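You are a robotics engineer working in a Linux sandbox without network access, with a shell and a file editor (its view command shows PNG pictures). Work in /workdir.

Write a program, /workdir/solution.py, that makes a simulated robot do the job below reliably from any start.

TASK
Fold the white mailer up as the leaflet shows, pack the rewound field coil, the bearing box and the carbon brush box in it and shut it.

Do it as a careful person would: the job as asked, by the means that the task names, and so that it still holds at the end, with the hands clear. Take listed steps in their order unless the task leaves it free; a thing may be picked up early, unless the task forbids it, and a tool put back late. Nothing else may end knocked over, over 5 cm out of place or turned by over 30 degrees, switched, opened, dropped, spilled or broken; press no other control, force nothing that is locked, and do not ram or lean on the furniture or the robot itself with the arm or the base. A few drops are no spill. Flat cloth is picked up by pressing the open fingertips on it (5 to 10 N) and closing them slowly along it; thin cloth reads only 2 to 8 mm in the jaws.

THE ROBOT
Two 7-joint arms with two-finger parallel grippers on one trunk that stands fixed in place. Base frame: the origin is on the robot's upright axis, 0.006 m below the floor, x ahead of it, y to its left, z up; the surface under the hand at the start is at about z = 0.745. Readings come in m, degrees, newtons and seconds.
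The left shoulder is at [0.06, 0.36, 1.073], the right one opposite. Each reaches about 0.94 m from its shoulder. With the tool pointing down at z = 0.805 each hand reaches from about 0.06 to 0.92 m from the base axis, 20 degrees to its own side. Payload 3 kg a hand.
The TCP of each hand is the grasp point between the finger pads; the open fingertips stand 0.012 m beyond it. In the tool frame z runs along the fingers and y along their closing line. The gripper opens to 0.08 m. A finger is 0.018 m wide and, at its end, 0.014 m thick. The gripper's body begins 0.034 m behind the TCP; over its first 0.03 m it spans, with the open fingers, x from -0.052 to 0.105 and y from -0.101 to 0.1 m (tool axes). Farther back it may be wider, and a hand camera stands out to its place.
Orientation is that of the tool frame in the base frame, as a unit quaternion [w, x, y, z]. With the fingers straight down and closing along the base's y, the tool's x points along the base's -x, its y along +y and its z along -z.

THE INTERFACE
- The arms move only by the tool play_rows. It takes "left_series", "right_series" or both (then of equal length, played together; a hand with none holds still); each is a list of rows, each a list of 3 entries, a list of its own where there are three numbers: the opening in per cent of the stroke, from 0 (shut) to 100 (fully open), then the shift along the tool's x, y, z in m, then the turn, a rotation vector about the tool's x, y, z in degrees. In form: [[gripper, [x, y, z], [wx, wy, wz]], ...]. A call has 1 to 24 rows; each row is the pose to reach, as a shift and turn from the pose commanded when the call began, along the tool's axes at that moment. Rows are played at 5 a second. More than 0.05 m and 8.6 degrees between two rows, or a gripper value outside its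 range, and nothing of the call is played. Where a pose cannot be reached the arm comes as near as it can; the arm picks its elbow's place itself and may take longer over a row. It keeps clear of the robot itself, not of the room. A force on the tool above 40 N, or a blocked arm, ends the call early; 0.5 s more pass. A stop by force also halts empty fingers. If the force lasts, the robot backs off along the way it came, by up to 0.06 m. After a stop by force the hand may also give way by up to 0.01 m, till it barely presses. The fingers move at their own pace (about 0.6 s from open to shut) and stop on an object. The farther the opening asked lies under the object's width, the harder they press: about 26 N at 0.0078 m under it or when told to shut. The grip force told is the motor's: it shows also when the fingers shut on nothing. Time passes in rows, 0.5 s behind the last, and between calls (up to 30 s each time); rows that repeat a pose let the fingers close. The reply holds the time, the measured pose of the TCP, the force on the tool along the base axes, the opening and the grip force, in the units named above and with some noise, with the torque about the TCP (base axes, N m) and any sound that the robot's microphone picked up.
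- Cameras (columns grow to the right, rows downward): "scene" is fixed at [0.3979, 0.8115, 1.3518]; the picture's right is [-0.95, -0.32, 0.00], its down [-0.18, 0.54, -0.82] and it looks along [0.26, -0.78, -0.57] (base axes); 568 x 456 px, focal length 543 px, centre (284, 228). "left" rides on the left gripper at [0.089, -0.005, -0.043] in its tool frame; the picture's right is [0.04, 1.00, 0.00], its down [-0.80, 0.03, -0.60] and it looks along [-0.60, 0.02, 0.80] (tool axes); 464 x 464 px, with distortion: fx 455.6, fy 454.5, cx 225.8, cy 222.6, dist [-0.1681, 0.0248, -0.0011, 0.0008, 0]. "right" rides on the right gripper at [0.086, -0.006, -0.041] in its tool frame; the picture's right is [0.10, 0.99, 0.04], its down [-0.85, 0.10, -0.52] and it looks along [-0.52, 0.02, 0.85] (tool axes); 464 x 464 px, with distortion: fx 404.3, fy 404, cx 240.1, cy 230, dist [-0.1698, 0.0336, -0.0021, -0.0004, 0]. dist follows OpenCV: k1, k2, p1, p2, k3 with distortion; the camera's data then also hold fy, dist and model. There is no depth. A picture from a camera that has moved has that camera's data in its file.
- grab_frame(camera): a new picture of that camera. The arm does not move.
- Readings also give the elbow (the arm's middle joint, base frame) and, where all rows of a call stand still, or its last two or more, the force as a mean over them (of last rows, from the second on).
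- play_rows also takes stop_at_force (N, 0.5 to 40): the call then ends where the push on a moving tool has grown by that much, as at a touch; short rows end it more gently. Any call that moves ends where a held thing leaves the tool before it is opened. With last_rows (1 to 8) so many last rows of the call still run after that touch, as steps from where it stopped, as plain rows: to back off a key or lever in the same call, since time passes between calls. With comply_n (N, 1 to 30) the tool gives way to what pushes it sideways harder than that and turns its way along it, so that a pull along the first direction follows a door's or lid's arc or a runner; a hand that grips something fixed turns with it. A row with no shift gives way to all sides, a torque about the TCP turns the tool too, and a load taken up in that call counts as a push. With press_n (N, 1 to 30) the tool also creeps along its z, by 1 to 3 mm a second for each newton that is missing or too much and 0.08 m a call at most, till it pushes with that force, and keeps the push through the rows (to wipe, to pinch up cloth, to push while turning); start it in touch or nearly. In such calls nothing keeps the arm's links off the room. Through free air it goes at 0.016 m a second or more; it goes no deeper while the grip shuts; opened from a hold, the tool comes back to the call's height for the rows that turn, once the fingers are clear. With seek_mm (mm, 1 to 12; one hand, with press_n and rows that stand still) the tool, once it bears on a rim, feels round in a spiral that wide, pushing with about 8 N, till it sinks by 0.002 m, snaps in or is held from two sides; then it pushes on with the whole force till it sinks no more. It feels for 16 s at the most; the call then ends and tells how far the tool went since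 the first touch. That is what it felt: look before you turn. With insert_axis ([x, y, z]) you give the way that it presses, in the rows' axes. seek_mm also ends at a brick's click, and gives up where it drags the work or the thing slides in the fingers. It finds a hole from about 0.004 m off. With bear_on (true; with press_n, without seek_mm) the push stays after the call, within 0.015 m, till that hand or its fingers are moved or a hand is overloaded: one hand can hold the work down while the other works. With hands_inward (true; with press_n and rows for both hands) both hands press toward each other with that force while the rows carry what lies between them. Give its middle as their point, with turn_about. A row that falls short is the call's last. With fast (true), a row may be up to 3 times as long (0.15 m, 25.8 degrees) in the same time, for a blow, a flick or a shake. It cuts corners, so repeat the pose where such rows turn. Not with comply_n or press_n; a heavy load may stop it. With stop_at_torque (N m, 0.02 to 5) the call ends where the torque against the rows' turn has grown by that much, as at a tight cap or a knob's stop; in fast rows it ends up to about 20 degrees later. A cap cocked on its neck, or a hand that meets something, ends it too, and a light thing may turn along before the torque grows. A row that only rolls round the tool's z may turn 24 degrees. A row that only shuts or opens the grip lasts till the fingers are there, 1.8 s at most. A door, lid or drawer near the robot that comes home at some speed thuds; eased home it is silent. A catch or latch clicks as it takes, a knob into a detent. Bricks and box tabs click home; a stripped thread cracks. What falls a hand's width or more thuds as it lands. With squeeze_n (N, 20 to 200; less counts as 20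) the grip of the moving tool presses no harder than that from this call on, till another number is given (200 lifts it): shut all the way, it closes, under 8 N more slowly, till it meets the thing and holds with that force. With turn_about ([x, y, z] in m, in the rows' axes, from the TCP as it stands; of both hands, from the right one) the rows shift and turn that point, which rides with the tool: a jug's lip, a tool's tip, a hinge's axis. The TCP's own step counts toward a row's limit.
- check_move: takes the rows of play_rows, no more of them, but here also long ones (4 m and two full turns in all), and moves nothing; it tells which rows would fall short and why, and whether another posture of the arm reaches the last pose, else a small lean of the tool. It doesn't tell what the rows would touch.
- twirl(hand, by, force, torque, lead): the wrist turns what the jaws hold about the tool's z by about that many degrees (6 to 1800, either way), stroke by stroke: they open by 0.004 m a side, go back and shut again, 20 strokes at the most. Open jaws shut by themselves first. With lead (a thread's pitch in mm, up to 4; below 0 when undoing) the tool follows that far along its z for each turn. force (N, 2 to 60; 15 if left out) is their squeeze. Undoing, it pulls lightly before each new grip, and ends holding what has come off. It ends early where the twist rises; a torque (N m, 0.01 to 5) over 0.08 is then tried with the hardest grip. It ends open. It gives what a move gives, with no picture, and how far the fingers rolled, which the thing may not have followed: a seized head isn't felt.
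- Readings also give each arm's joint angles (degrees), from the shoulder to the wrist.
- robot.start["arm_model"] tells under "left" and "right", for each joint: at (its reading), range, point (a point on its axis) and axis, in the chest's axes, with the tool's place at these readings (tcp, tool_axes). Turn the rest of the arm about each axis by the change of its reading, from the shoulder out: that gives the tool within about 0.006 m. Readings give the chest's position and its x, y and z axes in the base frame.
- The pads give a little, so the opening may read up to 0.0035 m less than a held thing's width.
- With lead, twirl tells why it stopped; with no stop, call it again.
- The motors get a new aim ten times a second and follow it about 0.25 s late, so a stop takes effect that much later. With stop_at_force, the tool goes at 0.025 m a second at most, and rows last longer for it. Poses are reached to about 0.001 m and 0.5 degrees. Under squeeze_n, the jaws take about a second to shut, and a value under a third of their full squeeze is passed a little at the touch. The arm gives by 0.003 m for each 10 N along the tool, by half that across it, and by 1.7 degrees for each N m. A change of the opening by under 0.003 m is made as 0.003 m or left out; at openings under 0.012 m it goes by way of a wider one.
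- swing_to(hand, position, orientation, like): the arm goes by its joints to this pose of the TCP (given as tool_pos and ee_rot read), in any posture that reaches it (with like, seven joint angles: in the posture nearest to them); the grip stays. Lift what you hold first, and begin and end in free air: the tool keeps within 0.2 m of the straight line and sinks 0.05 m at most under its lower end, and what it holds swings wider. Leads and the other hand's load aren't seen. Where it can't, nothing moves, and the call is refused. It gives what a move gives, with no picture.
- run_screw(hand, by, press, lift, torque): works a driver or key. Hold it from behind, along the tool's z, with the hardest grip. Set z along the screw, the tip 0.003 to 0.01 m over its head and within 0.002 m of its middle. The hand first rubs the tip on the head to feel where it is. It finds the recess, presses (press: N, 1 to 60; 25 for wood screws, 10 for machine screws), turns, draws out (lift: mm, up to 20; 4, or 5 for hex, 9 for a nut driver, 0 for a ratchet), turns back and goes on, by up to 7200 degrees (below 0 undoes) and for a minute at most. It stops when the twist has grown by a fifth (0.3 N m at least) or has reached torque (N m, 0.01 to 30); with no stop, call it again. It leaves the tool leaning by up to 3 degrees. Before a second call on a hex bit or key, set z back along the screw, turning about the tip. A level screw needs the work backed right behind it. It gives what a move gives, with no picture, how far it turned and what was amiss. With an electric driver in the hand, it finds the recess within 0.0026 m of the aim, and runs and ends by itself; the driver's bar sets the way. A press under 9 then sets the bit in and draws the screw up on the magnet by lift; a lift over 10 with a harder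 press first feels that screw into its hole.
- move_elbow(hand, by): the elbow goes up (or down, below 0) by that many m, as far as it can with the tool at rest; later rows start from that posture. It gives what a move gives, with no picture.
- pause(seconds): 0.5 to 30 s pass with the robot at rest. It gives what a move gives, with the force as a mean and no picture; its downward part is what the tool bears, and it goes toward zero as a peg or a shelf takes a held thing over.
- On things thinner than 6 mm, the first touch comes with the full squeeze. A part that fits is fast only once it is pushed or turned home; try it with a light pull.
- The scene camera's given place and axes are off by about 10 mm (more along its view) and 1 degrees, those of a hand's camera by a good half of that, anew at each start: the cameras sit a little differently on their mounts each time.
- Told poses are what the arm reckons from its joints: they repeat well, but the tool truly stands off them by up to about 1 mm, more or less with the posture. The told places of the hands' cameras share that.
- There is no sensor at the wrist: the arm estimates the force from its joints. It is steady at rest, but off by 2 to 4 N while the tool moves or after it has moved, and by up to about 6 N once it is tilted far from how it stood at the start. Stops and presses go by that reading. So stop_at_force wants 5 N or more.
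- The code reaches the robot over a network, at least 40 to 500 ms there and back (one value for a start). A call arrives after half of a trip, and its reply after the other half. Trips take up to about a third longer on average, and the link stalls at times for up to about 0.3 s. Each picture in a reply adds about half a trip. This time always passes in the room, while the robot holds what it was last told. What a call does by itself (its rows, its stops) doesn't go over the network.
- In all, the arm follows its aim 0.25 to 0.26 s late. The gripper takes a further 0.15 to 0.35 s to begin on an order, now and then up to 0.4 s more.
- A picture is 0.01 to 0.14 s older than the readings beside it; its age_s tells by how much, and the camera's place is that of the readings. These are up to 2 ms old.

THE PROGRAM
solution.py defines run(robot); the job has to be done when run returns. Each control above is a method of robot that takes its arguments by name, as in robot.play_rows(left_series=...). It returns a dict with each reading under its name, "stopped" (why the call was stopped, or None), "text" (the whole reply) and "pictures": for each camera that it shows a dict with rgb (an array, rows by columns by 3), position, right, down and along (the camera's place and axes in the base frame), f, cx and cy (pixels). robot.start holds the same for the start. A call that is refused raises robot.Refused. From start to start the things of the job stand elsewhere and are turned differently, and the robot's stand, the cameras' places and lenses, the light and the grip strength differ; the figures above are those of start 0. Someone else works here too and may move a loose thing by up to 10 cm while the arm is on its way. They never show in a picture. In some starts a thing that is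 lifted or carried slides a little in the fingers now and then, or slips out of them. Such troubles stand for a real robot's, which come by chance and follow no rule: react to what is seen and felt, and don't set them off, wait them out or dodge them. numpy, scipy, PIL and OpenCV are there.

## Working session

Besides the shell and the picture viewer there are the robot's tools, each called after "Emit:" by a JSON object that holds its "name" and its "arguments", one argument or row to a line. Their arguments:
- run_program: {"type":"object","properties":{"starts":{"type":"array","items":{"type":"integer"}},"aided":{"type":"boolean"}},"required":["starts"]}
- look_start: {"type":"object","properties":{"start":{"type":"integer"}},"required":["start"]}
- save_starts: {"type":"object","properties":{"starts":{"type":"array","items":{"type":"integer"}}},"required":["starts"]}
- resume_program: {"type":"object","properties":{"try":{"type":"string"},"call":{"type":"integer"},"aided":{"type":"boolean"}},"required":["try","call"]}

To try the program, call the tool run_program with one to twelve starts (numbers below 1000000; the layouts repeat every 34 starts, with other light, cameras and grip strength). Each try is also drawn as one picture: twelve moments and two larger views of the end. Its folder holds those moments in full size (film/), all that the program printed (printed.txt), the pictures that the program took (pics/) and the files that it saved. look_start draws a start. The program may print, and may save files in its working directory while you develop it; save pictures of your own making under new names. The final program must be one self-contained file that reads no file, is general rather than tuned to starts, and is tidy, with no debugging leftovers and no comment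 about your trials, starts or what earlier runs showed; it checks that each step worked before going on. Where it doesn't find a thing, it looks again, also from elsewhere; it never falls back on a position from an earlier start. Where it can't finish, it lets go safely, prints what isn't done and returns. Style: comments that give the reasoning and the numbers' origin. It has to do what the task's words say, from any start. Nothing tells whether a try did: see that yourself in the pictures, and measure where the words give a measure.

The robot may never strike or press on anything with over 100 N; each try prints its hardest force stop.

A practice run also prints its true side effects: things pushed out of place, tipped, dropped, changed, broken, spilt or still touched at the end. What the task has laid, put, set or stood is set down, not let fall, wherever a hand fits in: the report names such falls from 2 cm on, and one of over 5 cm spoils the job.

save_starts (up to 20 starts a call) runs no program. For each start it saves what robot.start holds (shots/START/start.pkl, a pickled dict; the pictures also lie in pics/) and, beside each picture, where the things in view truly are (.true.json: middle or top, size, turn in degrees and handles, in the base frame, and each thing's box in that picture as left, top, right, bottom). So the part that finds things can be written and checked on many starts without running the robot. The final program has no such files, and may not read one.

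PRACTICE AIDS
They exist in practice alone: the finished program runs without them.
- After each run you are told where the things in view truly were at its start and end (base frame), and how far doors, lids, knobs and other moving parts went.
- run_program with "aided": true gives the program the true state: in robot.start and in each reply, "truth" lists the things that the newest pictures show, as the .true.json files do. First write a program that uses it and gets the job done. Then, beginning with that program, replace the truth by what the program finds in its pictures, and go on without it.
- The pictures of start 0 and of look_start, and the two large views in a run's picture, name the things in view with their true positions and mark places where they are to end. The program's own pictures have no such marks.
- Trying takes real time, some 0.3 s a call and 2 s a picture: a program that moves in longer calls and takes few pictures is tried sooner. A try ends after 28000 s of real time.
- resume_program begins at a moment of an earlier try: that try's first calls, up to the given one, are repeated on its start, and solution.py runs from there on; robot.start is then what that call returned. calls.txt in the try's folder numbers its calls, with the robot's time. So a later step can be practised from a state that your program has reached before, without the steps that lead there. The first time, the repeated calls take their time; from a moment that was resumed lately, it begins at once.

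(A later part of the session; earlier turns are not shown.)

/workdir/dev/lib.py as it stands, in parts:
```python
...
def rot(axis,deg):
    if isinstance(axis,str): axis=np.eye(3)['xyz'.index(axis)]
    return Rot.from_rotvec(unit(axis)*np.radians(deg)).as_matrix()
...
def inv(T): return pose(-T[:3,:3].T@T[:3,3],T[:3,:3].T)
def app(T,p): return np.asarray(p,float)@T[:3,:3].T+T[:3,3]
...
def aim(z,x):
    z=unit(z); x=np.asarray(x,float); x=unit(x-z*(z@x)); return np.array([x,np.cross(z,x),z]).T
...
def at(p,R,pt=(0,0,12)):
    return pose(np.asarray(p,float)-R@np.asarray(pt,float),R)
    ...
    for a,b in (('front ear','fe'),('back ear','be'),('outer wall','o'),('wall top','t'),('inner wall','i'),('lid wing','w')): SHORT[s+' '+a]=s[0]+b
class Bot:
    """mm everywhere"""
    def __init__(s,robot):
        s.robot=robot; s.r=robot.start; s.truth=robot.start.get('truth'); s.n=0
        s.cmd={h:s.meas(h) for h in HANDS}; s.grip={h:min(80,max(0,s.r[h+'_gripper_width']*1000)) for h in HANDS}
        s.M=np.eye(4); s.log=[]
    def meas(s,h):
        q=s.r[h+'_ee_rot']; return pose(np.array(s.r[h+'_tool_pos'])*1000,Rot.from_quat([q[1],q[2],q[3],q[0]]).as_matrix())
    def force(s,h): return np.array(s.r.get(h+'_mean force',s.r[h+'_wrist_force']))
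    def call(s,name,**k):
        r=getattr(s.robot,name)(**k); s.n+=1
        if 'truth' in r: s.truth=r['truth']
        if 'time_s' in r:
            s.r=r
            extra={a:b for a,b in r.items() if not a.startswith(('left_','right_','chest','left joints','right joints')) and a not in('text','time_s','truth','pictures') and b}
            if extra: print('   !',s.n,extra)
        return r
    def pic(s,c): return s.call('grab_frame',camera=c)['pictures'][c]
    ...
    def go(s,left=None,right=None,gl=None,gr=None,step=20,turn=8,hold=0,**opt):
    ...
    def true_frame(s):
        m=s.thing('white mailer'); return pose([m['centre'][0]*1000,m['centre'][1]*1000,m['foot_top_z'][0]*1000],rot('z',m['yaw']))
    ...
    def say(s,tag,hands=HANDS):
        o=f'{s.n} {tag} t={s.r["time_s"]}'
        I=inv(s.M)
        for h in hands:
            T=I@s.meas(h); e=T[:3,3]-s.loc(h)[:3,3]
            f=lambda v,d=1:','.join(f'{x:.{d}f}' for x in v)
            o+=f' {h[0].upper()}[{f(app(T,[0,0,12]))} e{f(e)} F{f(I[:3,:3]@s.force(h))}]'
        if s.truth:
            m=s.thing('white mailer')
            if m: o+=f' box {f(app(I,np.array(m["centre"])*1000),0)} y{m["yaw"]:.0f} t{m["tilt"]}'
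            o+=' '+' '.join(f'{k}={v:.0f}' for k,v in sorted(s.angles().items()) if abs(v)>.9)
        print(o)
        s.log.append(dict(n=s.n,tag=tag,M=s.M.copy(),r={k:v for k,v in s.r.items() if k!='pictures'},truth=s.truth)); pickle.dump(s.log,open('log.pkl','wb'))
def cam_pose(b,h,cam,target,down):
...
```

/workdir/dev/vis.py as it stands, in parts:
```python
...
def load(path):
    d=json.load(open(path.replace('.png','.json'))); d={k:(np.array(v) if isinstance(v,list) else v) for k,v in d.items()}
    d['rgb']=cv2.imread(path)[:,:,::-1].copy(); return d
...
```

View /workdir/tmp/a.png

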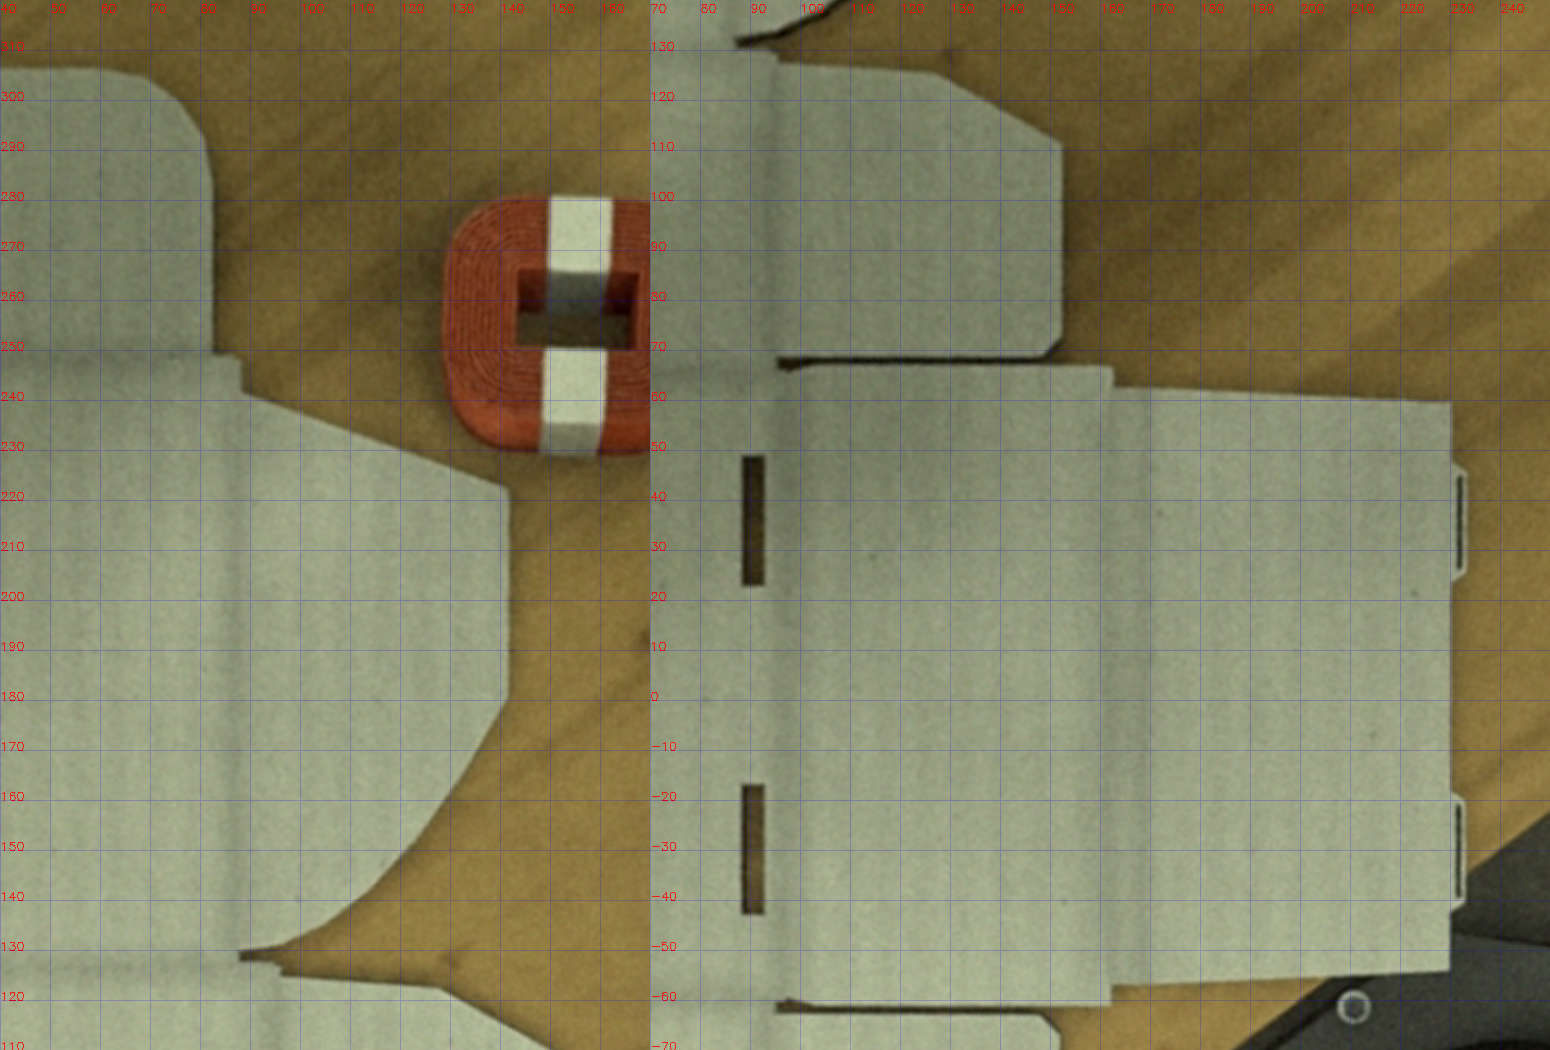

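Emit:
{"name": "run_program", "arguments": {
  "starts": [21],
  "aided": true
}}

```text
start 21: the program crashed; ended at 45 s after 22 calls; force stops 0; side effects: mb box is still touched; mb box left side is still touched; mb box left roll is still touched; mb box left inner is still touched; picture: runs/006_start21/film.png
truly, at the start (base frame, m): white mailer middle [0.529, 0.145, 0.751], turned -123.0 degrees; rewound field coil middle [0.653, -0.119, 0.758], turned 55.0 degrees; white mailer inside top [0.533, 0.142, 0.752], turned -123.0 degrees; bearing box middle [0.718, 0.428, 0.758], turned -138.0 degrees; carbon brush box middle [0.46, -0.213, 0.758], turned -63.0 degrees; white mailer right lid wing middle [0.624, -0.049, 0.751], turned to 0.0 degrees (shut 90.0, open 0.0); white mailer left front ear middle [0.519, 0.297, 0.751], turned to -0.0 degrees (shut 90.0, open 0.0); white mailer left wall top middle [0.619, 0.283, 0.751], turned to 0.0 degrees (shut 90.0, open 0.0); white mailer left inner wall middle [0.638, 0.311, 0.751], turned to 0.0 degrees (shut 90.0, open 0.0); white mailer left outer wall middle [0.6, 0.253, 0.751], turned to 0.0 degrees (shut 90.0, open 0.0); white mailer right back ear middle [0.539, -0.008, 0.751], turned to 0.0 degrees (shut 90.0, open 0.0); white mailer tuck flap middle [0.757, -0.004, 0.751], turned to -0.0 degrees (shut 90.0, open 0.0); white mailer left back ear middle [0.673, 0.197, 0.751], turned to 0.0 degrees (shut 90.0, open 0.0); white mailer front wall middle [0.451, 0.195, 0.751], turned to 0.0 degrees (shut 90.0, open 0.0); white mailer lid middle [0.684, 0.044, 0.751], turned to -0.0 degrees (shut 90.0, open 0.0); scrap tray middle [0.741, -0.484, 0.761], turned -35.0 degrees
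truly, at the end (base frame, m): white mailer middle [0.53, 0.144, 0.751], turned -123.0 degrees; rewound field coil middle [0.653, -0.119, 0.758], turned 55.0 degrees; white mailer inside top [0.533, 0.142, 0.752], turned -123.0 degrees; bearing box middle [0.718, 0.428, 0.758], turned -138.0 degrees; white mailer left outer wall middle [0.601, 0.253, 0.751], turned to -0.0 degrees (shut 90.0, open 0.0); white mailer left wall top middle [0.62, 0.283, 0.751], turned to -0.0 degrees (shut 90.0, open 0.0); white mailer front wall middle [0.452, 0.195, 0.751], turned to 0.2 degrees (shut 90.0, open 0.0); white mailer left inner wall middle [0.638, 0.311, 0.751], turned to 0.0 degrees (shut 90.0, open 0.0); white mailer left back ear middle [0.674, 0.197, 0.751], turned to 0.0 degrees (shut 90.0, open 0.0); white mailer right front ear middle [0.386, 0.091, 0.751], turned to 0.0 degrees (shut 90.0, open 0.0); white mailer left front ear middle [0.52, 0.297, 0.751], turned to -0.0 degrees (shut 90.0, open 0.0); white mailer right outer wall middle [0.459, 0.035, 0.751], turned to -0.0 degrees (shut 90.0, open 0.0); white mailer back wall middle [0.608, 0.093, 0.751], turned to 0.0 degrees (shut 90.0, open 0.0); white mailer right wall top middle [0.44, 0.006, 0.751], turned to -0.0 degrees (shut 90.0, open 0.0); white mailer left lid wing middle [0.746, 0.136, 0.751], turned to 0.0 degrees (shut 90.0, open 0.0); white mailer right back ear middle [0.54, -0.008, 0.751], turned to 0.0 degrees (shut 90.0, open 0.0)
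truly, parts that move: white mailer right lid wing turns from 90 (shut) to 0 (open) degrees: 0 at the start, 0 to 0 on the way, 0 at the end; white mailer left front ear turns from 90 (shut) to 0 (open) degrees: -0 at the start, -0 to -0 on the way, -0 at the end; white mailer left wall top turns from 90 (shut) to 0 (open) degrees: 0 at the start, 0 to 0 on the way, -0 at the end; white mailer left inner wall turns from 90 (shut) to 0 (open) degrees: 0 at the start, 0 to 0 on the way, 0 at the end; white mailer left outer wall turns from 90 (shut) to 0 (open) degrees: 0 at the start, 0 to 0 on the way, -0 at the end; white mailer right back ear turns from 90 (shut) to 0 (open) degrees: 0 at the start, 0 to 0 on the way, 0 at the end; white mailer tuck flap turns from 90 (shut) to 0 (open) degrees: -0 at the start, -0 to -0 on the way, -0 at the end; white mailer left back ear turns from 90 (shut) to 0 (open) degrees: 0 at the start, 0 to 0 on the way, 0 at the end
7 R[50.6,-92.5,5.3 e0.5,-0.4,0.4 F-0.2,2.1,0.1] box 0,0,2 y-123 t0 
8 y-126 t=14.1 R[50.8,-86.7,5.0 e0.8,-0.5,0.1 F3.1,-2.7,0.4] box 0,0,2 y-123 t0 
9 y-125 t=15.4 R[50.7,-85.5,5.4 e0.7,-0.3,0.5 F1.8,-0.5,-1.1] box 1,1,2 y-123 t0 
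10 y-124 t=16.8 R[50.3,-84.8,5.2 e0.3,-0.7,0.3 F2.1,-1.4,-0.5] box 1,1,2 y-123 t0 
11 y-123 t=18.2 R[50.6,-83.5,5.5 e0.6,-0.4,0.6 F3.8,-1.4,-1.1] box 0,1,2 y-123 t0 
12 y-122.5 t=19.5 R[50.4,-83.5,5.6 e0.4,-0.9,0.7 F3.7,-0.7,-1.5] box 0,1,2 y-123 t0 
13 a5 t=21.1 R[50.3,-82.3,10.1 e0.3,0.1,-0.2 F1.8,0.3,-1.3] box 0,1,2 y-123 t0 
14 a10 t=22.7 R[50.4,-81.5,15.5 e0.4,0.2,-0.0 F1.2,-0.1,-0.7] box 0,1,2 y-123 t0 
15 a20 t=24.6 R[50.2,-79.1,25.9 e0.2,-0.2,0.1 F0.0,0.9,-2.2] box 0,1,2 y-123 t0 
16 a30 t=27.5 R[50.2,-75.5,33.2 e0.2,-1.1,-2.2 F0.9,0.6,0.5] box 0,1,2 y-123 t0 
   ! 17 {'right hand out of reach, approached as far as the arm can': 'row 2 (row 2: the arm would meet the other arm; short by 0.005 m and 0.0 degrees)'}
17 a45 t=28.6 R[50.2,-75.5,33.2 e0.0,0.0,0.0 F0.8,0.5,0.5] box 0,1,2 y-123 t0 
   ! 18 {'right hand out of reach, approached as far as the arm can': 'row 2 (row 2: the arm would meet the other arm; short by 0.006 m and 0.0 degrees)'}
18 a60 t=29.8 R[50.2,-75.5,33.2 e0.0,0.0,0.0 F0.9,0.5,0.5] box 0,1,2 y-123 t0 
   ! 19 {'right hand out of reach, approached as far as the arm can': 'row 2 (row 2: the arm would meet the other arm; short by 0.006 m and 0.0 degrees)'}
19 a75 t=31.0 R[50.2,-75.5,33.2 e0.0,0.0,0.0 F0.8,0.6,0.5] box 0,1,2 y-123 t0 
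   ! 20 {'right hand out of reach, approached as far as the arm can': 'row 2 (row 2: the arm would meet the other arm; short by 0.006 m and 0.0 degrees)'}
20 a90 t=32.1 R[50.2,-75.5,33.2 e0.0,0.0,0.0 F1.0,0.7,0.5] box 0,1,2 y-123 t0 
21 rel t=34.3 R[50.5,-90.1,51.7 e0.5,0.1,0.3 F1.1,3.0,-2.1] box 0,1,2 y-123 t0 
Traceback (most recent call last):
  File "solution.py", line 21, in run
    for i in range(3): b.call('pause',seconds=10); b.say('wait',[])
                                                   ~~~~~^^^^^^^^^^^
  File "/workdir/dev/lib.py", line 89, in say
    if m: o+=f' box {f(app(I,np.array(m["centre"])*1000),0)} y{m["yaw"]:.0f} t{m["tilt"]}'
                     ^
UnboundLocalError: cannot access local variable 'f' where it is not associated with a value
```

```bash
cd /workdir && head -1 runs/004_start21/printed.txt; python3 -c "
import pickle
for r in ('005_start21','006_start21'):
    L=pickle.load(open(f'runs/{r}/log.pkl','rb'))
    for l in (L[0],L[-1]): print(len(l['truth']),[t['name'].replace('white mailer ','') for t in l['truth']])
"; grep -o "'name': '[a-z ]*'" runs/003_start0/printed.txt | sort | uniq -c
```

```text
['F', 'L', 'T', 'lbe', 'lfe', 'li', 'lo', 'lt', 'rbe', 'rw']
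16 ['white mailer', 'rewound field coil', 'inside', 'carbon brush box', 'left outer wall', 'left wall top', 'front wall', 'right front ear', 'left inner wall', 'left back ear', 'left front ear', 'right outer wall', 'back wall', 'right wall top', 'right inner wall', 'left lid wing']
16 ['white mailer', 'rewound field coil', 'inside', 'carbon brush box', 'left outer wall', 'left wall top', 'left inner wall', 'front wall', 'right front ear', 'left back ear', 'left front ear', 'right outer wall', 'right wall top', 'back wall', 'right inner wall', 'left lid wing']
16 ['white mailer', 'rewound field coil', 'inside', 'bearing box', 'carbon brush box', 'left outer wall', 'left wall top', 'front wall', 'right front ear', 'left inner wall', 'left back ear', 'left front ear', 'right outer wall', 'back wall', 'right wall top', 'right inner wall']
16 ['white mailer', 'rewound field coil', 'inside', 'bearing box', 'carbon brush box', 'left outer wall', 'left wall top', 'front wall', 'left inner wall', 'left back ear', 'right front ear', 'left front ear', 'right outer wall', 'back wall', 'right wall top', 'left lid wing']
      2 'name': 'bearing box'
      2 'name': 'carbon brush box'
      2 'name': 'mailer leaflet'
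      2 'name': 'rewound field coil'
      2 'name': 'white mailer back wall'
      2 'name': 'white mailer inside'
      2 'name': 'white mailer left back ear'
      2 'name': 'white mailer left lid wing'
      2 'name': 'white mailer lid'
      2 'name': 'white mailer right back ear'
      2 'name': 'white mailer right inner wall'
      2 'name': 'white mailer right lid wing'
      2 'name': 'white mailer right outer wall'
      2 'name': 'white mailer right wall top'
      2 'name': 'white mailer tuck flap'
      2 'name': 'white mailer'
```

```bash
cd /workdir && python3 - <<'E'
s=open('dev/lib.py').read()
s=s.replace("""            f=lambda v,d=1:','.join(f'{x:.{d}f}' for x in v)\n""","").replace("        I=inv(s.M)\n","        I=inv(s.M); f=lambda v,d=1:','.join(f'{x:.{d}f}' for x in v)\n")
s=s.replace("        print(o)\n","        out(o)\n").replace("if extra: print('   !',s.n,extra)","if extra: out('   !',s.n,str(extra)[:260])")
s=s.replace("class Bot:","def out(*a):\n    with open('out.txt','a') as f: print(*a,file=f)\nclass Bot:")
open('dev/lib.py','w').write(s)
E
cat > last <<'E'
#!/bin/bash
d=$(ls -d /workdir/runs/*/ | sort -V | tail -1); echo $d; cat $d/out.txt
E
chmod +x last
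cat > solution.py <<'E'
import sys; sys.path.insert(0,'/workdir/dev')
from lib import *
def run(robot):
    b=Bot(robot); b.M=b.true_frame()
    RL=rot('y',-15)@rot('x',-15)@aim([0,0,-1],[0,-1,0])
    RR=rot('x',3)@aim([0,0,-1],[1,0,0])
    pad=[0,40,12]; X=75
    b.go(left=at([-85,0,100],RL),right=at([X,-135,100],RR,pad),gl=0,step=40); b.say('above')
    b.go(left=at([-85,0,15],RL),right=at([X,-135,15],RR,pad),hold=2); b.say('near')
    b.go(left=at([-85,0,0],RL),right=at([X,-132,3],RR,pad),hold=2,step=5); b.say('near')
    b.go(right=at([X,-132,-1],RR,pad),hold=2); b.say(f'z',['right'])
    z=app(inv(b.M)@b.meas('right'),pad)[2]+.2
    b.go(right=at([X,-132,z],RR,pad),hold=2); b.say(f'z{z}',['right'])
    for y in (-124,-123,-122,-121,-120):
        b.go(right=at([X,y,z],RR,pad),hold=2); b.say(f'y{y}',['right'])
    for a in (3,6,10,20,30,45):
        a_=np.radians(a)
        b.go(right=at([X,-61.5-58.5*np.cos(a_),z+58.5*np.sin(a_)],RR,pad),hold=2,step=3); b.say(f'a{a}',['right'])
    for c in ('scene','right'): b.pic(c)
    for a in (60,75,90):
        b.go(right=at([X,-61.5-48/np.tan(np.radians(a)),48],RR,pad),hold=2,step=3); b.say(f'a{a}',['right'])
    b.go(right=at([X,-130,48],RR,pad),hold=2,step=5); b.say(f'rel',['right'])
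    for i in range(3): b.call('pause',seconds=10); b.say('wait',[])
E
```

```text
(no output)
```

Emit:
{"name": "run_program", "arguments": {
  "starts": [3],
  "aided": true
}}

```text
start 3: the program ran to its end; ended at 66 s after 25 calls; force stops 0; side effects: mb box is still touched; picture: runs/007_start3/film.png
truly, at the start (base frame, m): white mailer middle [0.573, 0.029, 0.738], turned -86.0 degrees; rewound field coil middle [0.665, 0.396, 0.746], turned -65.0 degrees; white mailer inside top [0.577, 0.029, 0.739], turned -86.0 degrees; bearing box middle [0.654, -0.335, 0.745], turned 16.0 degrees; carbon brush box middle [0.542, -0.275, 0.745], turned -79.0 degrees; white mailer left inner wall middle [0.56, 0.228, 0.738], turned to 0.0 degrees (shut 90.0, open 0.0); white mailer left wall top middle [0.562, 0.193, 0.738], turned to 0.0 degrees (shut 90.0, open 0.0); white mailer left outer wall middle [0.565, 0.159, 0.738], turned to 0.0 degrees (shut 90.0, open 0.0); white mailer left front ear middle [0.474, 0.145, 0.738], turned to -0.0 degrees (shut 90.0, open 0.0); white mailer left back ear middle [0.657, 0.157, 0.738], turned to 0.0 degrees (shut 90.0, open 0.0); white mailer right inner wall middle [0.587, -0.17, 0.738], turned to 0.0 degrees (shut 90.0, open 0.0); white mailer right wall top middle [0.585, -0.136, 0.738], turned to 0.0 degrees (shut 90.0, open 0.0); white mailer right outer wall middle [0.582, -0.101, 0.738], turned to 0.0 degrees (shut 90.0, open 0.0); white mailer right front ear middle [0.49, -0.099, 0.738], turned to -0.0 degrees (shut 90.0, open 0.0); white mailer right back ear middle [0.673, -0.087, 0.738], turned to 0.0 degrees (shut 90.0, open 0.0); white mailer left lid wing middle [0.751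, 0.152, 0.738], turned to 0.0 degrees (shut 90.0, open 0.0)
truly, at the end (base frame, m): white mailer middle [0.577, 0.029, 0.738], turned -85.0 degrees; rewound field coil middle [0.665, 0.396, 0.746], turned -65.0 degrees; white mailer inside top [0.581, 0.029, 0.739], turned -85.0 degrees; white mailer left outer wall middle [0.566, 0.158, 0.738], turned to 0.1 degrees (shut 90.0, open 0.0); white mailer right front ear middle [0.495, -0.101, 0.739], turned to 0.0 degrees (shut 90.0, open 0.0); white mailer left wall top middle [0.563, 0.193, 0.738], turned to -0.0 degrees (shut 90.0, open 0.0); white mailer front wall middle [0.484, 0.021, 0.739], turned to 1.3 degrees (shut 90.0, open 0.0); white mailer left back ear middle [0.658, 0.158, 0.738], turned to 0.1 degrees (shut 90.0, open 0.0); white mailer left front ear middle [0.475, 0.143, 0.739], turned to 0.0 degrees (shut 90.0, open 0.0); white mailer left inner wall middle [0.56, 0.227, 0.738], turned to -0.0 degrees (shut 90.0, open 0.0); white mailer right outer wall middle [0.587, -0.101, 0.738], turned to -0.0 degrees (shut 90.0, open 0.0); white mailer back wall middle [0.669, 0.037, 0.738], turned to 0.0 degrees (shut 90.0, open 0.0); white mailer left lid wing middle [0.752, 0.154, 0.738], turned to 0.1 degrees (shut 90.0, open 0.0); white mailer lid middle [0.76, 0.044, 0.738], turned to -0.0 degrees (shut 90.0, open 0.0); white mailer right lid wing middle [0.771, -0.066, 0.738], turned to -0.0 degrees (shut 90.0, open 0.0); white mailer tuck flap middle [0.848, 0.051, 0.738], turned to 0.0 degrees (shut 90.0, open 0.0)
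truly, parts that move: white mailer left inner wall turns from 90 (shut) to 0 (open) degrees: 0 at the start, 0 to 0 on the way, -0 at the end; white mailer left wall top turns from 90 (shut) to 0 (open) degrees: 0 at the start, 0 to 0 on the way, -0 at the end; white mailer left outer wall turns from 90 (shut) to 0 (open) degrees: 0 at the start, 0 to 0.1 on the way, 0.1 at the end; white mailer left front ear turns from 90 (shut) to 0 (open) degrees: -0 at the start, -0 to -0 on the way, 0 at the end; white mailer left back ear turns from 90 (shut) to 0 (open) degrees: 0 at the start, 0 to 0.1 on the way, 0.1 at the end; white mailer right inner wall turns from 90 (shut) to 0 (open) degrees: 0 at the start, 0 to 0 on the way, -0 at the end; white mailer right wall top turns from 90 (shut) to 0 (open) degrees: 0 at the start, 0 to 0 on the way, -0 at the end; white mailer right outer wall turns from 90 (shut) to 0 (open) degrees: 0 at the start, 0 to 0 on the way, -0 at the end
```

```bash
/workdir/last
```

```text
/workdir/runs/007_start3/
1 above t=3.0 L[-84.4,-0.2,100.0 e0.6,-0.2,0.0 F-0.5,-0.4,-1.1] R[74.6,-94.9,101.7 e-0.4,0.1,-0.4 F0.1,-0.1,1.1] box 0,0,2 y-86 t0 
2 near t=4.9 L[-84.8,0.1,15.7 e0.2,0.1,0.7 F0.1,-0.8,1.7] R[75.1,-95.0,16.8 e0.1,0.1,-0.3 F-0.5,-0.6,1.7] box 0,0,2 y-86 t0 
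3 near t=6.5 L[-84.9,0.2,6.9 e0.1,0.2,6.9 F-4.3,-6.6,17.9] R[75.1,-92.6,5.2 e0.1,-0.5,0.1 F-0.1,-0.6,1.3] box 0,1,2 y-86 t0 
4 z t=7.6 R[74.6,-92.0,3.3 e-0.4,0.2,2.2 F0.5,-0.4,4.6] box 0,1,2 y-86 t0 
5 z1.6460156195313747 t=8.8 R[74.6,-92.3,3.5 e-0.4,-0.2,-0.2 F-0.1,-0.3,1.0] box 0,1,2 y-86 t0 
6 y-124 t=10.0 R[74.7,-84.5,3.9 e-0.3,-0.4,0.2 F-0.3,-1.5,0.8] box 0,1,2 y-86 t0 
7 y-123 t=11.1 R[75.1,-83.8,3.8 e0.1,-0.8,0.1 F-0.7,-2.8,0.6] box 0,1,2 y-86 t0 
8 y-122 t=12.3 R[75.7,-82.7,4.3 e0.7,-0.6,0.6 F-0.3,-3.1,0.4] box 0,2,2 y-86 t0 
9 y-121 t=13.4 R[75.1,-81.6,4.2 e0.0,-0.6,0.5 F0.7,-4.1,0.9] box 0,2,2 y-85 t0 
10 y-120 t=14.6 R[75.3,-81.0,3.9 e0.3,-0.9,0.2 F0.1,-4.7,2.1] box 0,3,2 y-85 t0 
11 a3 t=15.9 R[75.1,-80.5,6.4 e0.1,-0.5,-0.4 F1.2,-3.6,0.3] box 0,3,2 y-85 t0 F=2
12 a6 t=17.3 R[75.3,-80.5,9.9 e0.3,-0.7,0.1 F-1.2,-0.6,0.5] box 0,3,2 y-85 t0 F=1
13 a10 t=18.7 R[75.0,-79.9,14.0 e-0.0,-0.7,0.1 F-1.3,-0.3,0.5] box 0,3,2 y-85 t0 F=1
14 a20 t=20.4 R[75.5,-77.1,23.9 e0.5,-0.5,0.2 F0.6,-0.1,1.0] box 0,3,2 y-85 t0 F=1
15 a30 t=22.2 R[75.6,-72.4,32.8 e0.6,-0.1,-0.2 F1.0,0.3,1.5] box 0,3,2 y-85 t0 F=1
16 a45 t=24.3 R[74.8,-62.8,45.5 e-0.2,0.2,0.4 F0.4,-0.8,1.0] box 0,3,2 y-85 t0 F=1
19 a60 t=26.4 R[74.8,-49.5,49.9 e-0.2,-0.2,-0.2 F0.4,-1.0,1.6] box 0,3,2 y-85 t0 F=1
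20 a75 t=28.4 R[75.4,-35.1,50.3 e0.4,-0.6,0.2 F0.4,-1.6,1.8] box 0,3,2 y-85 t0 F=1
21 a90 t=30.4 R[75.4,-21.6,49.7 e0.4,-0.0,-0.4 F-0.9,-2.4,1.5] box 0,3,2 y-85 t0 F=1
22 rel t=34.1 R[74.9,-90.5,50.4 e-0.1,-0.4,0.3 F0.2,-0.7,1.9] box 0,3,2 y-85 t0 F=1
23 wait t=44.7 box 0,3,2 y-85 t0 F=1
24 wait t=55.2 box 0,4,2 y-85 t0 F=1
25 wait t=65.8 box 0,4,2 y-85 t0 F=1
```

```bash
cd /workdir && cat > solution.py <<'E'
import sys; sys.path.insert(0,'/workdir/dev')
from lib import *
def run(robot):
    b=Bot(robot); b.M=b.true_frame()
    RL=rot('y',-17)@rot('x',-20)@aim([0,0,-1],[0,-1,0])
    RR=rot('x',3)@aim([0,0,-1],[0,-1,0])
    pad=[-9,0,12]; X=30
    b.go(left=at([-10,50,100],RL),right=at([X,-135,100],RR,pad),gl=0,gr=0,step=40); b.say('above')
    b.go(left=at([-10,50,15],RL),right=at([X,-135,15],RR,pad),hold=2); b.say('near')
    b.go(left=at([-10,50,-1],RL),right=at([X,-132,3],RR,pad),hold=2,step=5); b.say('near')
    b.go(right=at([X,-132,-1],RR,pad),hold=2); b.say(f'z',['right'])
    z=app(inv(b.M)@b.meas('right'),pad)[2]+.2
    b.go(right=at([X,-132,z],RR,pad),hold=2); b.say(f'z{z}',['right'])
    for y in (-124,-123,-122,-121,-120):
        b.go(right=at([X,y,z],RR,pad),hold=2); b.say(f'y{y}',['right'])
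    for a in (3,6,10,20,30,45):
        a_=np.radians(a)
        b.go(right=at([X,-61.5-58.5*np.cos(a_),z+58.5*np.sin(a_)],RR,pad),hold=2,step=3); b.say(f'a{a}',['right'])
    for c in ('scene','right'): b.pic(c)
    for a in (60,75,90):
        b.go(right=at([X,-61.5-48/np.tan(np.radians(a)),48],rot('x',(a-45)/2)@RR,pad),hold=2,step=3); b.say(f'a{a}',['right'])
    b.go(right=at([X,-130,48],rot('x',22)@RR,pad),hold=2,step=5); b.say(f'rel',['right'])
    for i in range(3): b.call('pause',seconds=10); b.say('wait',[])
E
```

```text
(no output)
```

Emit:
{"name": "run_program", "arguments": {
  "starts": [3],
  "aided": true
}}

```text
start 3: the program ran to its end; ended at 65 s after 25 calls; force stops 0; side effects: mb box is still touched; picture: runs/008_start3/film.png
truly, at the start (base frame, m): white mailer middle [0.573, 0.029, 0.738], turned -86.0 degrees; rewound field coil middle [0.665, 0.396, 0.746], turned -65.0 degrees; white mailer inside top [0.577, 0.029, 0.739], turned -86.0 degrees; bearing box middle [0.654, -0.335, 0.745], turned 16.0 degrees; carbon brush box middle [0.542, -0.275, 0.745], turned -79.0 degrees; white mailer left inner wall middle [0.56, 0.228, 0.738], turned to 0.0 degrees (shut 90.0, open 0.0); white mailer left wall top middle [0.562, 0.193, 0.738], turned to 0.0 degrees (shut 90.0, open 0.0); white mailer left outer wall middle [0.565, 0.159, 0.738], turned to 0.0 degrees (shut 90.0, open 0.0); white mailer left front ear middle [0.474, 0.145, 0.738], turned to -0.0 degrees (shut 90.0, open 0.0); white mailer left back ear middle [0.657, 0.157, 0.738], turned to 0.0 degrees (shut 90.0, open 0.0); white mailer right inner wall middle [0.587, -0.17, 0.738], turned to 0.0 degrees (shut 90.0, open 0.0); white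 mailer right wall top middle [0.585, -0.136, 0.738], turned to 0.0 degrees (shut 90.0, open 0.0); white mailer right outer wall middle [0.582, -0.101, 0.738], turned to 0.0 degrees (shut 90.0, open 0.0); white mailer right front ear middle [0.49, -0.099, 0.738], turned to -0.0 degrees (shut 90.0, open 0.0); white mailer right back ear middle [0.673, -0.087, 0.738], turned to 0.0 degrees (shut 90.0, open 0.0); white mailer left lid wing middle [0.751, 0.152, 0.738], turned to 0.0 degrees (shut 90.0, open 0.0)
truly, at the end (base frame, m): white mailer middle [0.575, 0.028, 0.738], turned -86.0 degrees; rewound field coil middle [0.665, 0.396, 0.746], turned -65.0 degrees; white mailer inside top [0.579, 0.029, 0.739], turned -86.0 degrees; white mailer back wall middle [0.668, 0.035, 0.738], turned to 0.0 degrees (shut 90.0, open 0.0); white mailer front wall middle [0.483, 0.022, 0.738], turned to 1.1 degrees (shut 90.0, open 0.0); white mailer left back ear middle [0.658, 0.157, 0.738], turned to 0.0 degrees (shut 90.0, open 0.0); white mailer right front ear middle [0.493, -0.1, 0.738], turned to -0.0 degrees (shut 90.0, open 0.0); white mailer left outer wall middle [0.566, 0.158, 0.738], turned to 0.1 degrees (shut 90.0, open 0.0); white mailer lid middle [0.759, 0.042, 0.738], turned to 0.1 degrees (shut 90.0, open 0.0); white mailer right back ear middle [0.676, -0.087, 0.738], turned to 0.0 degrees (shut 90.0, open 0.0); white mailer right outer wall middle [0.585, -0.101, 0.738], turned to 0.1 degrees (shut 90.0, open 0.0); white mailer left wall top middle [0.563, 0.193, 0.738], turned to -0.0 degrees (shut 90.0, open 0.0); white mailer left lid wing middle [0.752, 0.152, 0.738], turned to 0.0 degrees (shut 90.0, open 0.0); white mailer left front ear middle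 [0.475, 0.144, 0.738], turned to -0.0 degrees (shut 90.0, open 0.0); white mailer right lid wing middle [0.768, -0.068, 0.738], turned to 0.0 degrees (shut 90.0, open 0.0); white mailer right wall top middle [0.587, -0.136, 0.738], turned to -0.0 degrees (shut 90.0, open 0.0)
truly, parts that move: white mailer left inner wall turns from 90 (shut) to 0 (open) degrees: 0 at the start, 0 to 0 on the way, -0 at the end; white mailer left wall top turns from 90 (shut) to 0 (open) degrees: 0 at the start, 0 to 0 on the way, -0 at the end; white mailer left outer wall turns from 90 (shut) to 0 (open) degrees: 0 at the start, 0 to 0.2 on the way, 0.1 at the end; white mailer left front ear turns from 90 (shut) to 0 (open) degrees: -0 at the start, -0 to -0 on the way, -0 at the end; white mailer left back ear turns from 90 (shut) to 0 (open) degrees: 0 at the start, 0 to 0 on the way, 0 at the end; white mailer right inner wall turns from 90 (shut) to 0 (open) degrees: 0 at the start, 0 to 0 on the way, 0 at the end; white mailer right wall top turns from 90 (shut) to 0 (open) degrees: 0 at the start, 0 to 0 on the way, -0 at the end; white mailer right outer wall turns from 90 (shut) to 0 (open) degrees: 0 at the start, 0 to 0.2 on the way, 0.1 at the end
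```

```bash
/workdir/last
```

```text
/workdir/runs/008_start3/
1 above t=2.5 L[-10.1,49.9,99.6 e-0.1,-0.1,-0.4 F-3.0,-1.6,-1.3] R[30.2,-144.3,99.1 e0.2,-0.2,-0.4 F0.1,0.6,1.3] box 0,0,2 y-86 t0 
2 near t=4.5 L[-9.9,50.1,15.4 e0.1,0.0,0.4 F-1.1,0.1,1.4] R[30.0,-144.2,14.6 e-0.0,-0.2,0.1 F0.7,-0.8,0.2] box 0,0,2 y-86 t0 
3 near t=6.2 L[-9.9,50.2,7.1 e0.1,0.1,8.1 F-4.1,-7.4,20.3] R[30.3,-141.5,2.9 e0.3,-0.4,0.4 F-1.0,0.2,1.7] box 0,1,2 y-86 t0 
4 z t=7.4 R[29.8,-140.8,1.1 e-0.2,0.2,2.6 F1.0,-0.1,8.4] box 0,1,2 y-86 t0 
5 z1.7838368007457504 t=8.5 R[29.8,-141.2,1.3 e-0.2,-0.2,0.0 F-0.2,0.2,2.2] box 0,1,2 y-86 t0 
6 y-124 t=9.7 R[30.0,-133.6,1.8 e0.0,-0.6,0.5 F-1.0,-0.3,0.7] box 0,1,2 y-86 t0 
7 y-123 t=10.8 R[30.4,-132.8,2.1 e0.4,-0.8,0.8 F-1.1,-1.7,1.1] box 0,1,2 y-86 t0 
8 y-122 t=12.0 R[30.3,-131.8,1.4 e0.3,-0.8,0.1 F-0.8,-3.1,1.0] box 1,2,2 y-86 t0 
9 y-121 t=13.2 R[30.4,-131.7,1.4 e0.3,-1.6,0.1 F-0.1,-6.5,1.5] box 1,2,2 y-86 t0 
10 y-120 t=14.3 R[30.4,-131.7,1.4 e0.3,-2.6,0.1 F-0.1,-6.3,1.5] box 1,2,2 y-86 t0 
11 a3 t=15.7 R[30.4,-131.5,4.3 e0.4,-2.5,-0.1 F0.4,-5.6,0.2] box 1,2,3 y-86 t1 
12 a6 t=17.0 R[30.3,-131.3,6.4 e0.3,-2.5,-1.0 F1.1,-6.2,0.7] box 1,2,3 y-86 t1 B=1 F=1
13 a10 t=18.4 R[30.2,-128.0,11.5 e0.2,0.1,0.0 F-1.1,0.7,1.4] box 1,2,2 y-86 t0 F=1
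14 a20 t=20.1 R[30.0,-125.8,21.7 e-0.0,-0.3,0.4 F-0.1,-0.4,1.3] box 1,2,2 y-86 t0 F=1
15 a30 t=21.9 R[29.8,-121.4,30.8 e-0.2,-0.2,0.3 F1.1,0.8,1.7] box 1,2,2 y-86 t0 F=1
16 a45 t=24.1 R[29.7,-111.8,42.8 e-0.3,0.0,0.1 F0.5,0.4,0.9] box 1,2,2 y-86 t0 F=1
19 a60 t=26.2 R[30.4,-98.8,46.4 e0.3,-0.7,0.0 F0.9,-0.4,1.7] box 1,2,2 y-86 t0 F=1
20 a75 t=28.1 R[29.6,-83.5,45.2 e-0.4,-0.5,-0.0 F0.3,-0.8,1.5] box 1,2,2 y-86 t0 F=1
21 a90 t=29.9 R[30.4,-70.0,44.5 e0.4,-0.4,0.3 F-0.1,-1.4,1.6] box 1,2,2 y-86 t0 F=1
22 rel t=33.7 R[29.9,-138.4,44.0 e-0.1,-0.3,-0.2 F-0.1,-0.6,1.7] box 1,2,2 y-86 t0 F=1
23 wait t=44.2 box 1,2,2 y-86 t0 F=1
24 wait t=54.8 box 1,2,2 y-86 t0 F=1
25 wait t=65.3 box 1,2,2 y-86 t0 F=1
```

```bash
cd /workdir && cat > solution.py <<'E'
import sys; sys.path.insert(0,'/workdir/dev')
from lib import *
def run(robot):
    b=Bot(robot); b.M=b.true_frame()
    RL=rot('y',-17)@rot('x',-17)@aim([0,0,-1],[0,1,0])
    RR=rot('x',2)@aim([0,0,-1],[0,-1,0])
    pad=[-9,0,12]; X=25; HY=0; HX=0
    b.go(left=[at([-150,0,150],aim([0,0,-1],[-1,0,0])),at([HX,HY,100],RL)],right=at([X,-135,100],RR,pad),gl=0,gr=0,step=40); b.say('above')
    b.go(left=at([HX,HY,15],RL),right=at([X,-135,15],RR,pad),hold=2); b.say('near')
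    b.go(left=at([HX,HY,-2],RL),right=at([X,-132,3],RR,pad),hold=2,step=5); b.say('near')
    b.go(right=at([X,-132,-1],RR,pad),hold=2); b.say(f'z',['right'])
    z=app(inv(b.M)@b.meas('right'),pad)[2]-.3
    b.go(right=at([X,-132,z],RR,pad),hold=2); b.say(f'z{z}',['right'])
    for y in (-122,-120,-118):
        b.go(right=at([X,y,z],RR,pad),hold=2); b.say(f'y{y}',['right'])
    arc=lambda a,r:at([X,-61.5-r*np.cos(np.radians(a)),z+r*np.sin(np.radians(a))],RR,pad)
    for a in (10,20,30,45):
        b.go(right=[arc(a-5,56.5),arc(a,56.5)],step=8); b.say(f'a{a}')
    for c in ('scene','right'): b.pic(c)
    for a in (60,75,90):
        b.go(right=at([X,-61.5-40/np.tan(np.radians(a)),40],rot('x',(a-45)/2)@RR,pad),hold=2,step=3); b.say(f'a{a}',['right'])
    b.go(right=at([X,-130,40],rot('x',22)@RR,pad),hold=2,step=5); b.say(f'rel',['right'])
    for i in range(3): b.call('pause',seconds=10); b.say('wait',[])
E
```

```text
(no output)
```

Emit:
{"name": "run_program", "arguments": {
  "starts": [3],
  "aided": true
}}

```text
start 3: the program ran to its end; ended at 60 s after 21 calls; force stops 0; side effects: mb box is still touched; picture: runs/009_start3/film.png
truly, at the start (base frame, m): white mailer middle [0.573, 0.029, 0.738], turned -86.0 degrees; rewound field coil middle [0.665, 0.396, 0.746], turned -65.0 degrees; white mailer inside top [0.577, 0.029, 0.739], turned -86.0 degrees; bearing box middle [0.654, -0.335, 0.745], turned 16.0 degrees; carbon brush box middle [0.542, -0.275, 0.745], turned -79.0 degrees; white mailer left inner wall middle [0.56, 0.228, 0.738], turned to 0.0 degrees (shut 90.0, open 0.0); white mailer left wall top middle [0.562, 0.193, 0.738], turned to 0.0 degrees (shut 90.0, open 0.0); white mailer left outer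 wall middle [0.565, 0.159, 0.738], turned to 0.0 degrees (shut 90.0, open 0.0); white mailer left front ear middle [0.474, 0.145, 0.738], turned to -0.0 degrees (shut 90.0, open 0.0); white mailer left back ear middle [0.657, 0.157, 0.738], turned to 0.0 degrees (shut 90.0, open 0.0); white mailer right inner wall middle [0.587, -0.17, 0.738], turned to 0.0 degrees (shut 90.0, open 0.0); white mailer right wall top middle [0.585, -0.136, 0.738], turned to 0.0 degrees (shut 90.0, open 0.0); white mailer right outer wall middle [0.582, -0.101, 0.738], turned to 0.0 degrees (shut 90.0, open 0.0); white mailer right front ear middle [0.49, -0.099, 0.738], turned to -0.0 degrees (shut 90.0, open 0.0); white mailer right back ear middle [0.673, -0.087, 0.738], turned to 0.0 degrees (shut 90.0, open 0.0); white mailer left lid wing middle [0.751, 0.152, 0.738], turned to 0.0 degrees (shut 90.0, open 0.0)
truly, at the end (base frame, m): white mailer middle [0.576, 0.029, 0.738], turned -86.0 degrees; rewound field coil middle [0.665, 0.396, 0.746], turned -65.0 degrees; white mailer inside top [0.58, 0.029, 0.739], turned -86.0 degrees; white mailer front wall middle [0.484, 0.022, 0.739], turned to 1.1 degrees (shut 90.0, open 0.0); white mailer back wall middle [0.669, 0.036, 0.738], turned to 0.0 degrees (shut 90.0, open 0.0); white mailer right front ear middle [0.494, -0.1, 0.739], turned to 0.0 degrees (shut 90.0, open 0.0); white mailer left outer wall middle [0.567, 0.158, 0.738], turned to 0.0 degrees (shut 90.0, open 0.0); white mailer right outer wall middle [0.586, -0.101, 0.738], turned to 0.0 degrees (shut 90.0, open 0.0); white mailer left back ear middle [0.659, 0.158, 0.738], turned to 0.0 degrees (shut 90.0, open 0.0); white mailer left front ear middle [0.476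, 0.144, 0.739], turned to 0.0 degrees (shut 90.0, open 0.0); white mailer right back ear middle [0.677, -0.086, 0.738], turned to 0.0 degrees (shut 90.0, open 0.0); white mailer left wall top middle [0.564, 0.193, 0.738], turned to -0.0 degrees (shut 90.0, open 0.0); white mailer right wall top middle [0.589, -0.136, 0.738], turned to -0.0 degrees (shut 90.0, open 0.0); white mailer lid middle [0.76, 0.043, 0.738], turned to -0.0 degrees (shut 90.0, open 0.0); white mailer left inner wall middle [0.561, 0.227, 0.738], turned to -0.0 degrees (shut 90.0, open 0.0); white mailer right inner wall middle [0.591, -0.17, 0.738], turned to -0.0 degrees (shut 90.0, open 0.0)
truly, parts that move: white mailer left inner wall turns from 90 (shut) to 0 (open) degrees: 0 at the start, 0 to 0 on the way, -0 at the end; white mailer left wall top turns from 90 (shut) to 0 (open) degrees: 0 at the start, 0 to 0 on the way, -0 at the end; white mailer left outer wall turns from 90 (shut) to 0 (open) degrees: 0 at the start, 0 to 0 on the way, 0 at the end; white mailer left front ear turns from 90 (shut) to 0 (open) degrees: -0 at the start, -0 to -0 on the way, 0 at the end; white mailer left back ear turns from 90 (shut) to 0 (open) degrees: 0 at the start, 0 to 0 on the way, 0 at the end; white mailer right inner wall turns from 90 (shut) to 0 (open) degrees: 0 at the start, 0 to 0 on the way, -0 at the end; white mailer right wall top turns from 90 (shut) to 0 (open) degrees: 0 at the start, 0 to 0 on the way, -0 at the end; white mailer right outer wall turns from 90 (shut) to 0 (open) degrees: 0 at the start, 0 to 0 on the way, 0 at the end
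```

```bash
/workdir/last
```

```text
/workdir/runs/009_start3/
1 above t=5.2 L[-0.3,0.3,100.1 e-0.3,0.3,0.1 F-1.4,-0.0,1.1] R[25.0,-144.6,99.4 e0.0,-0.6,-0.3 F0.2,-0.3,0.3] box 0,0,2 y-86 t0 
2 near t=7.1 L[0.2,0.0,15.6 e0.2,0.0,0.6 F-1.1,-0.9,2.2] R[25.6,-144.1,15.1 e0.6,-0.1,0.4 F0.2,-1.3,0.5] box 0,0,2 y-86 t0 
3 near t=8.9 L[-0.0,-0.1,6.7 e0.1,-0.2,8.7 F-4.7,-7.8,22.7] R[24.5,-141.2,2.9 e-0.5,-0.2,0.2 F0.1,-0.4,1.0] box 0,1,2 y-86 t0 
4 z t=10.0 R[25.5,-141.2,0.9 e0.5,-0.2,2.2 F2.5,-1.4,6.2] box 0,1,2 y-86 t0 
5 z0.9316241129145808 t=11.2 R[24.9,-141.1,1.0 e-0.1,-0.2,0.4 F0.1,-0.7,1.2] box 0,1,2 y-86 t0 
6 y-122 t=12.3 R[25.1,-132.3,1.0 e0.1,-1.3,0.4 F1.0,-4.9,2.4] box 0,1,2 y-86 t0 
7 y-120 t=13.5 R[25.1,-132.2,1.0 e0.1,-3.2,0.4 F2.4,-8.7,2.2] box 0,1,2 y-86 t0 
8 y-118 t=14.7 R[25.4,-130.4,0.9 e0.3,-3.4,0.3 F1.8,-8.9,2.4] box 0,3,2 y-86 t0 
9 a10 t=15.6 L[0.2,2.3,6.8 e0.2,2.2,8.8 F-2.4,-2.0,20.0] R[25.0,-126.1,10.7 e0.0,0.0,0.3 F0.4,0.3,0.2] box 0,3,2 y-86 t0 F=1
10 a20 t=16.6 L[0.2,2.3,6.8 e0.2,2.2,8.8 F-2.4,-1.9,19.6] R[25.2,-123.9,19.8 e0.2,-0.4,-0.1 F-0.4,0.7,1.0] box 0,3,2 y-86 t0 F=1
11 a30 t=17.6 L[0.2,2.3,6.8 e0.2,2.2,8.8 F-2.5,-1.9,19.7] R[24.9,-120.2,29.2 e-0.1,-0.8,0.3 F0.1,0.3,0.1] box 0,3,2 y-86 t0 F=1
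   ! 12 {'right hand out of reach, approached as far as the arm can': 'row 2 (row 2: the arm would meet the other arm; short by 0.004 m and 0.0 degrees)'}
12 a45 t=18.5 L[0.2,2.3,6.8 e0.2,2.2,8.8 F-2.2,-2.0,19.8] R[25.2,-117.0,33.8 e0.0,0.0,0.0 F-0.7,0.2,0.4] box 0,3,2 y-86 t0 F=1
15 a60 t=21.2 R[24.6,-93.1,38.3 e-0.4,0.4,-0.2 F0.3,0.0,1.1] box 0,3,2 y-86 t0 F=1
16 a75 t=23.0 R[24.5,-80.6,36.9 e-0.5,0.3,-0.4 F-0.4,-0.1,1.2] box 0,3,2 y-86 t0 F=1
17 a90 t=24.8 R[24.4,-69.2,36.3 e-0.6,0.6,0.0 F0.6,-0.8,1.7] box 0,3,2 y-86 t0 F=1
18 rel t=28.5 R[24.9,-137.7,36.5 e-0.1,0.5,0.1 F0.2,0.0,1.7] box 0,3,2 y-86 t0 F=1
19 wait t=39.1 box 0,3,2 y-86 t0 F=1
20 wait t=49.6 box 0,3,2 y-86 t0 F=1
21 wait t=60.2 box 0,3,2 y-86 t0 F=1
```

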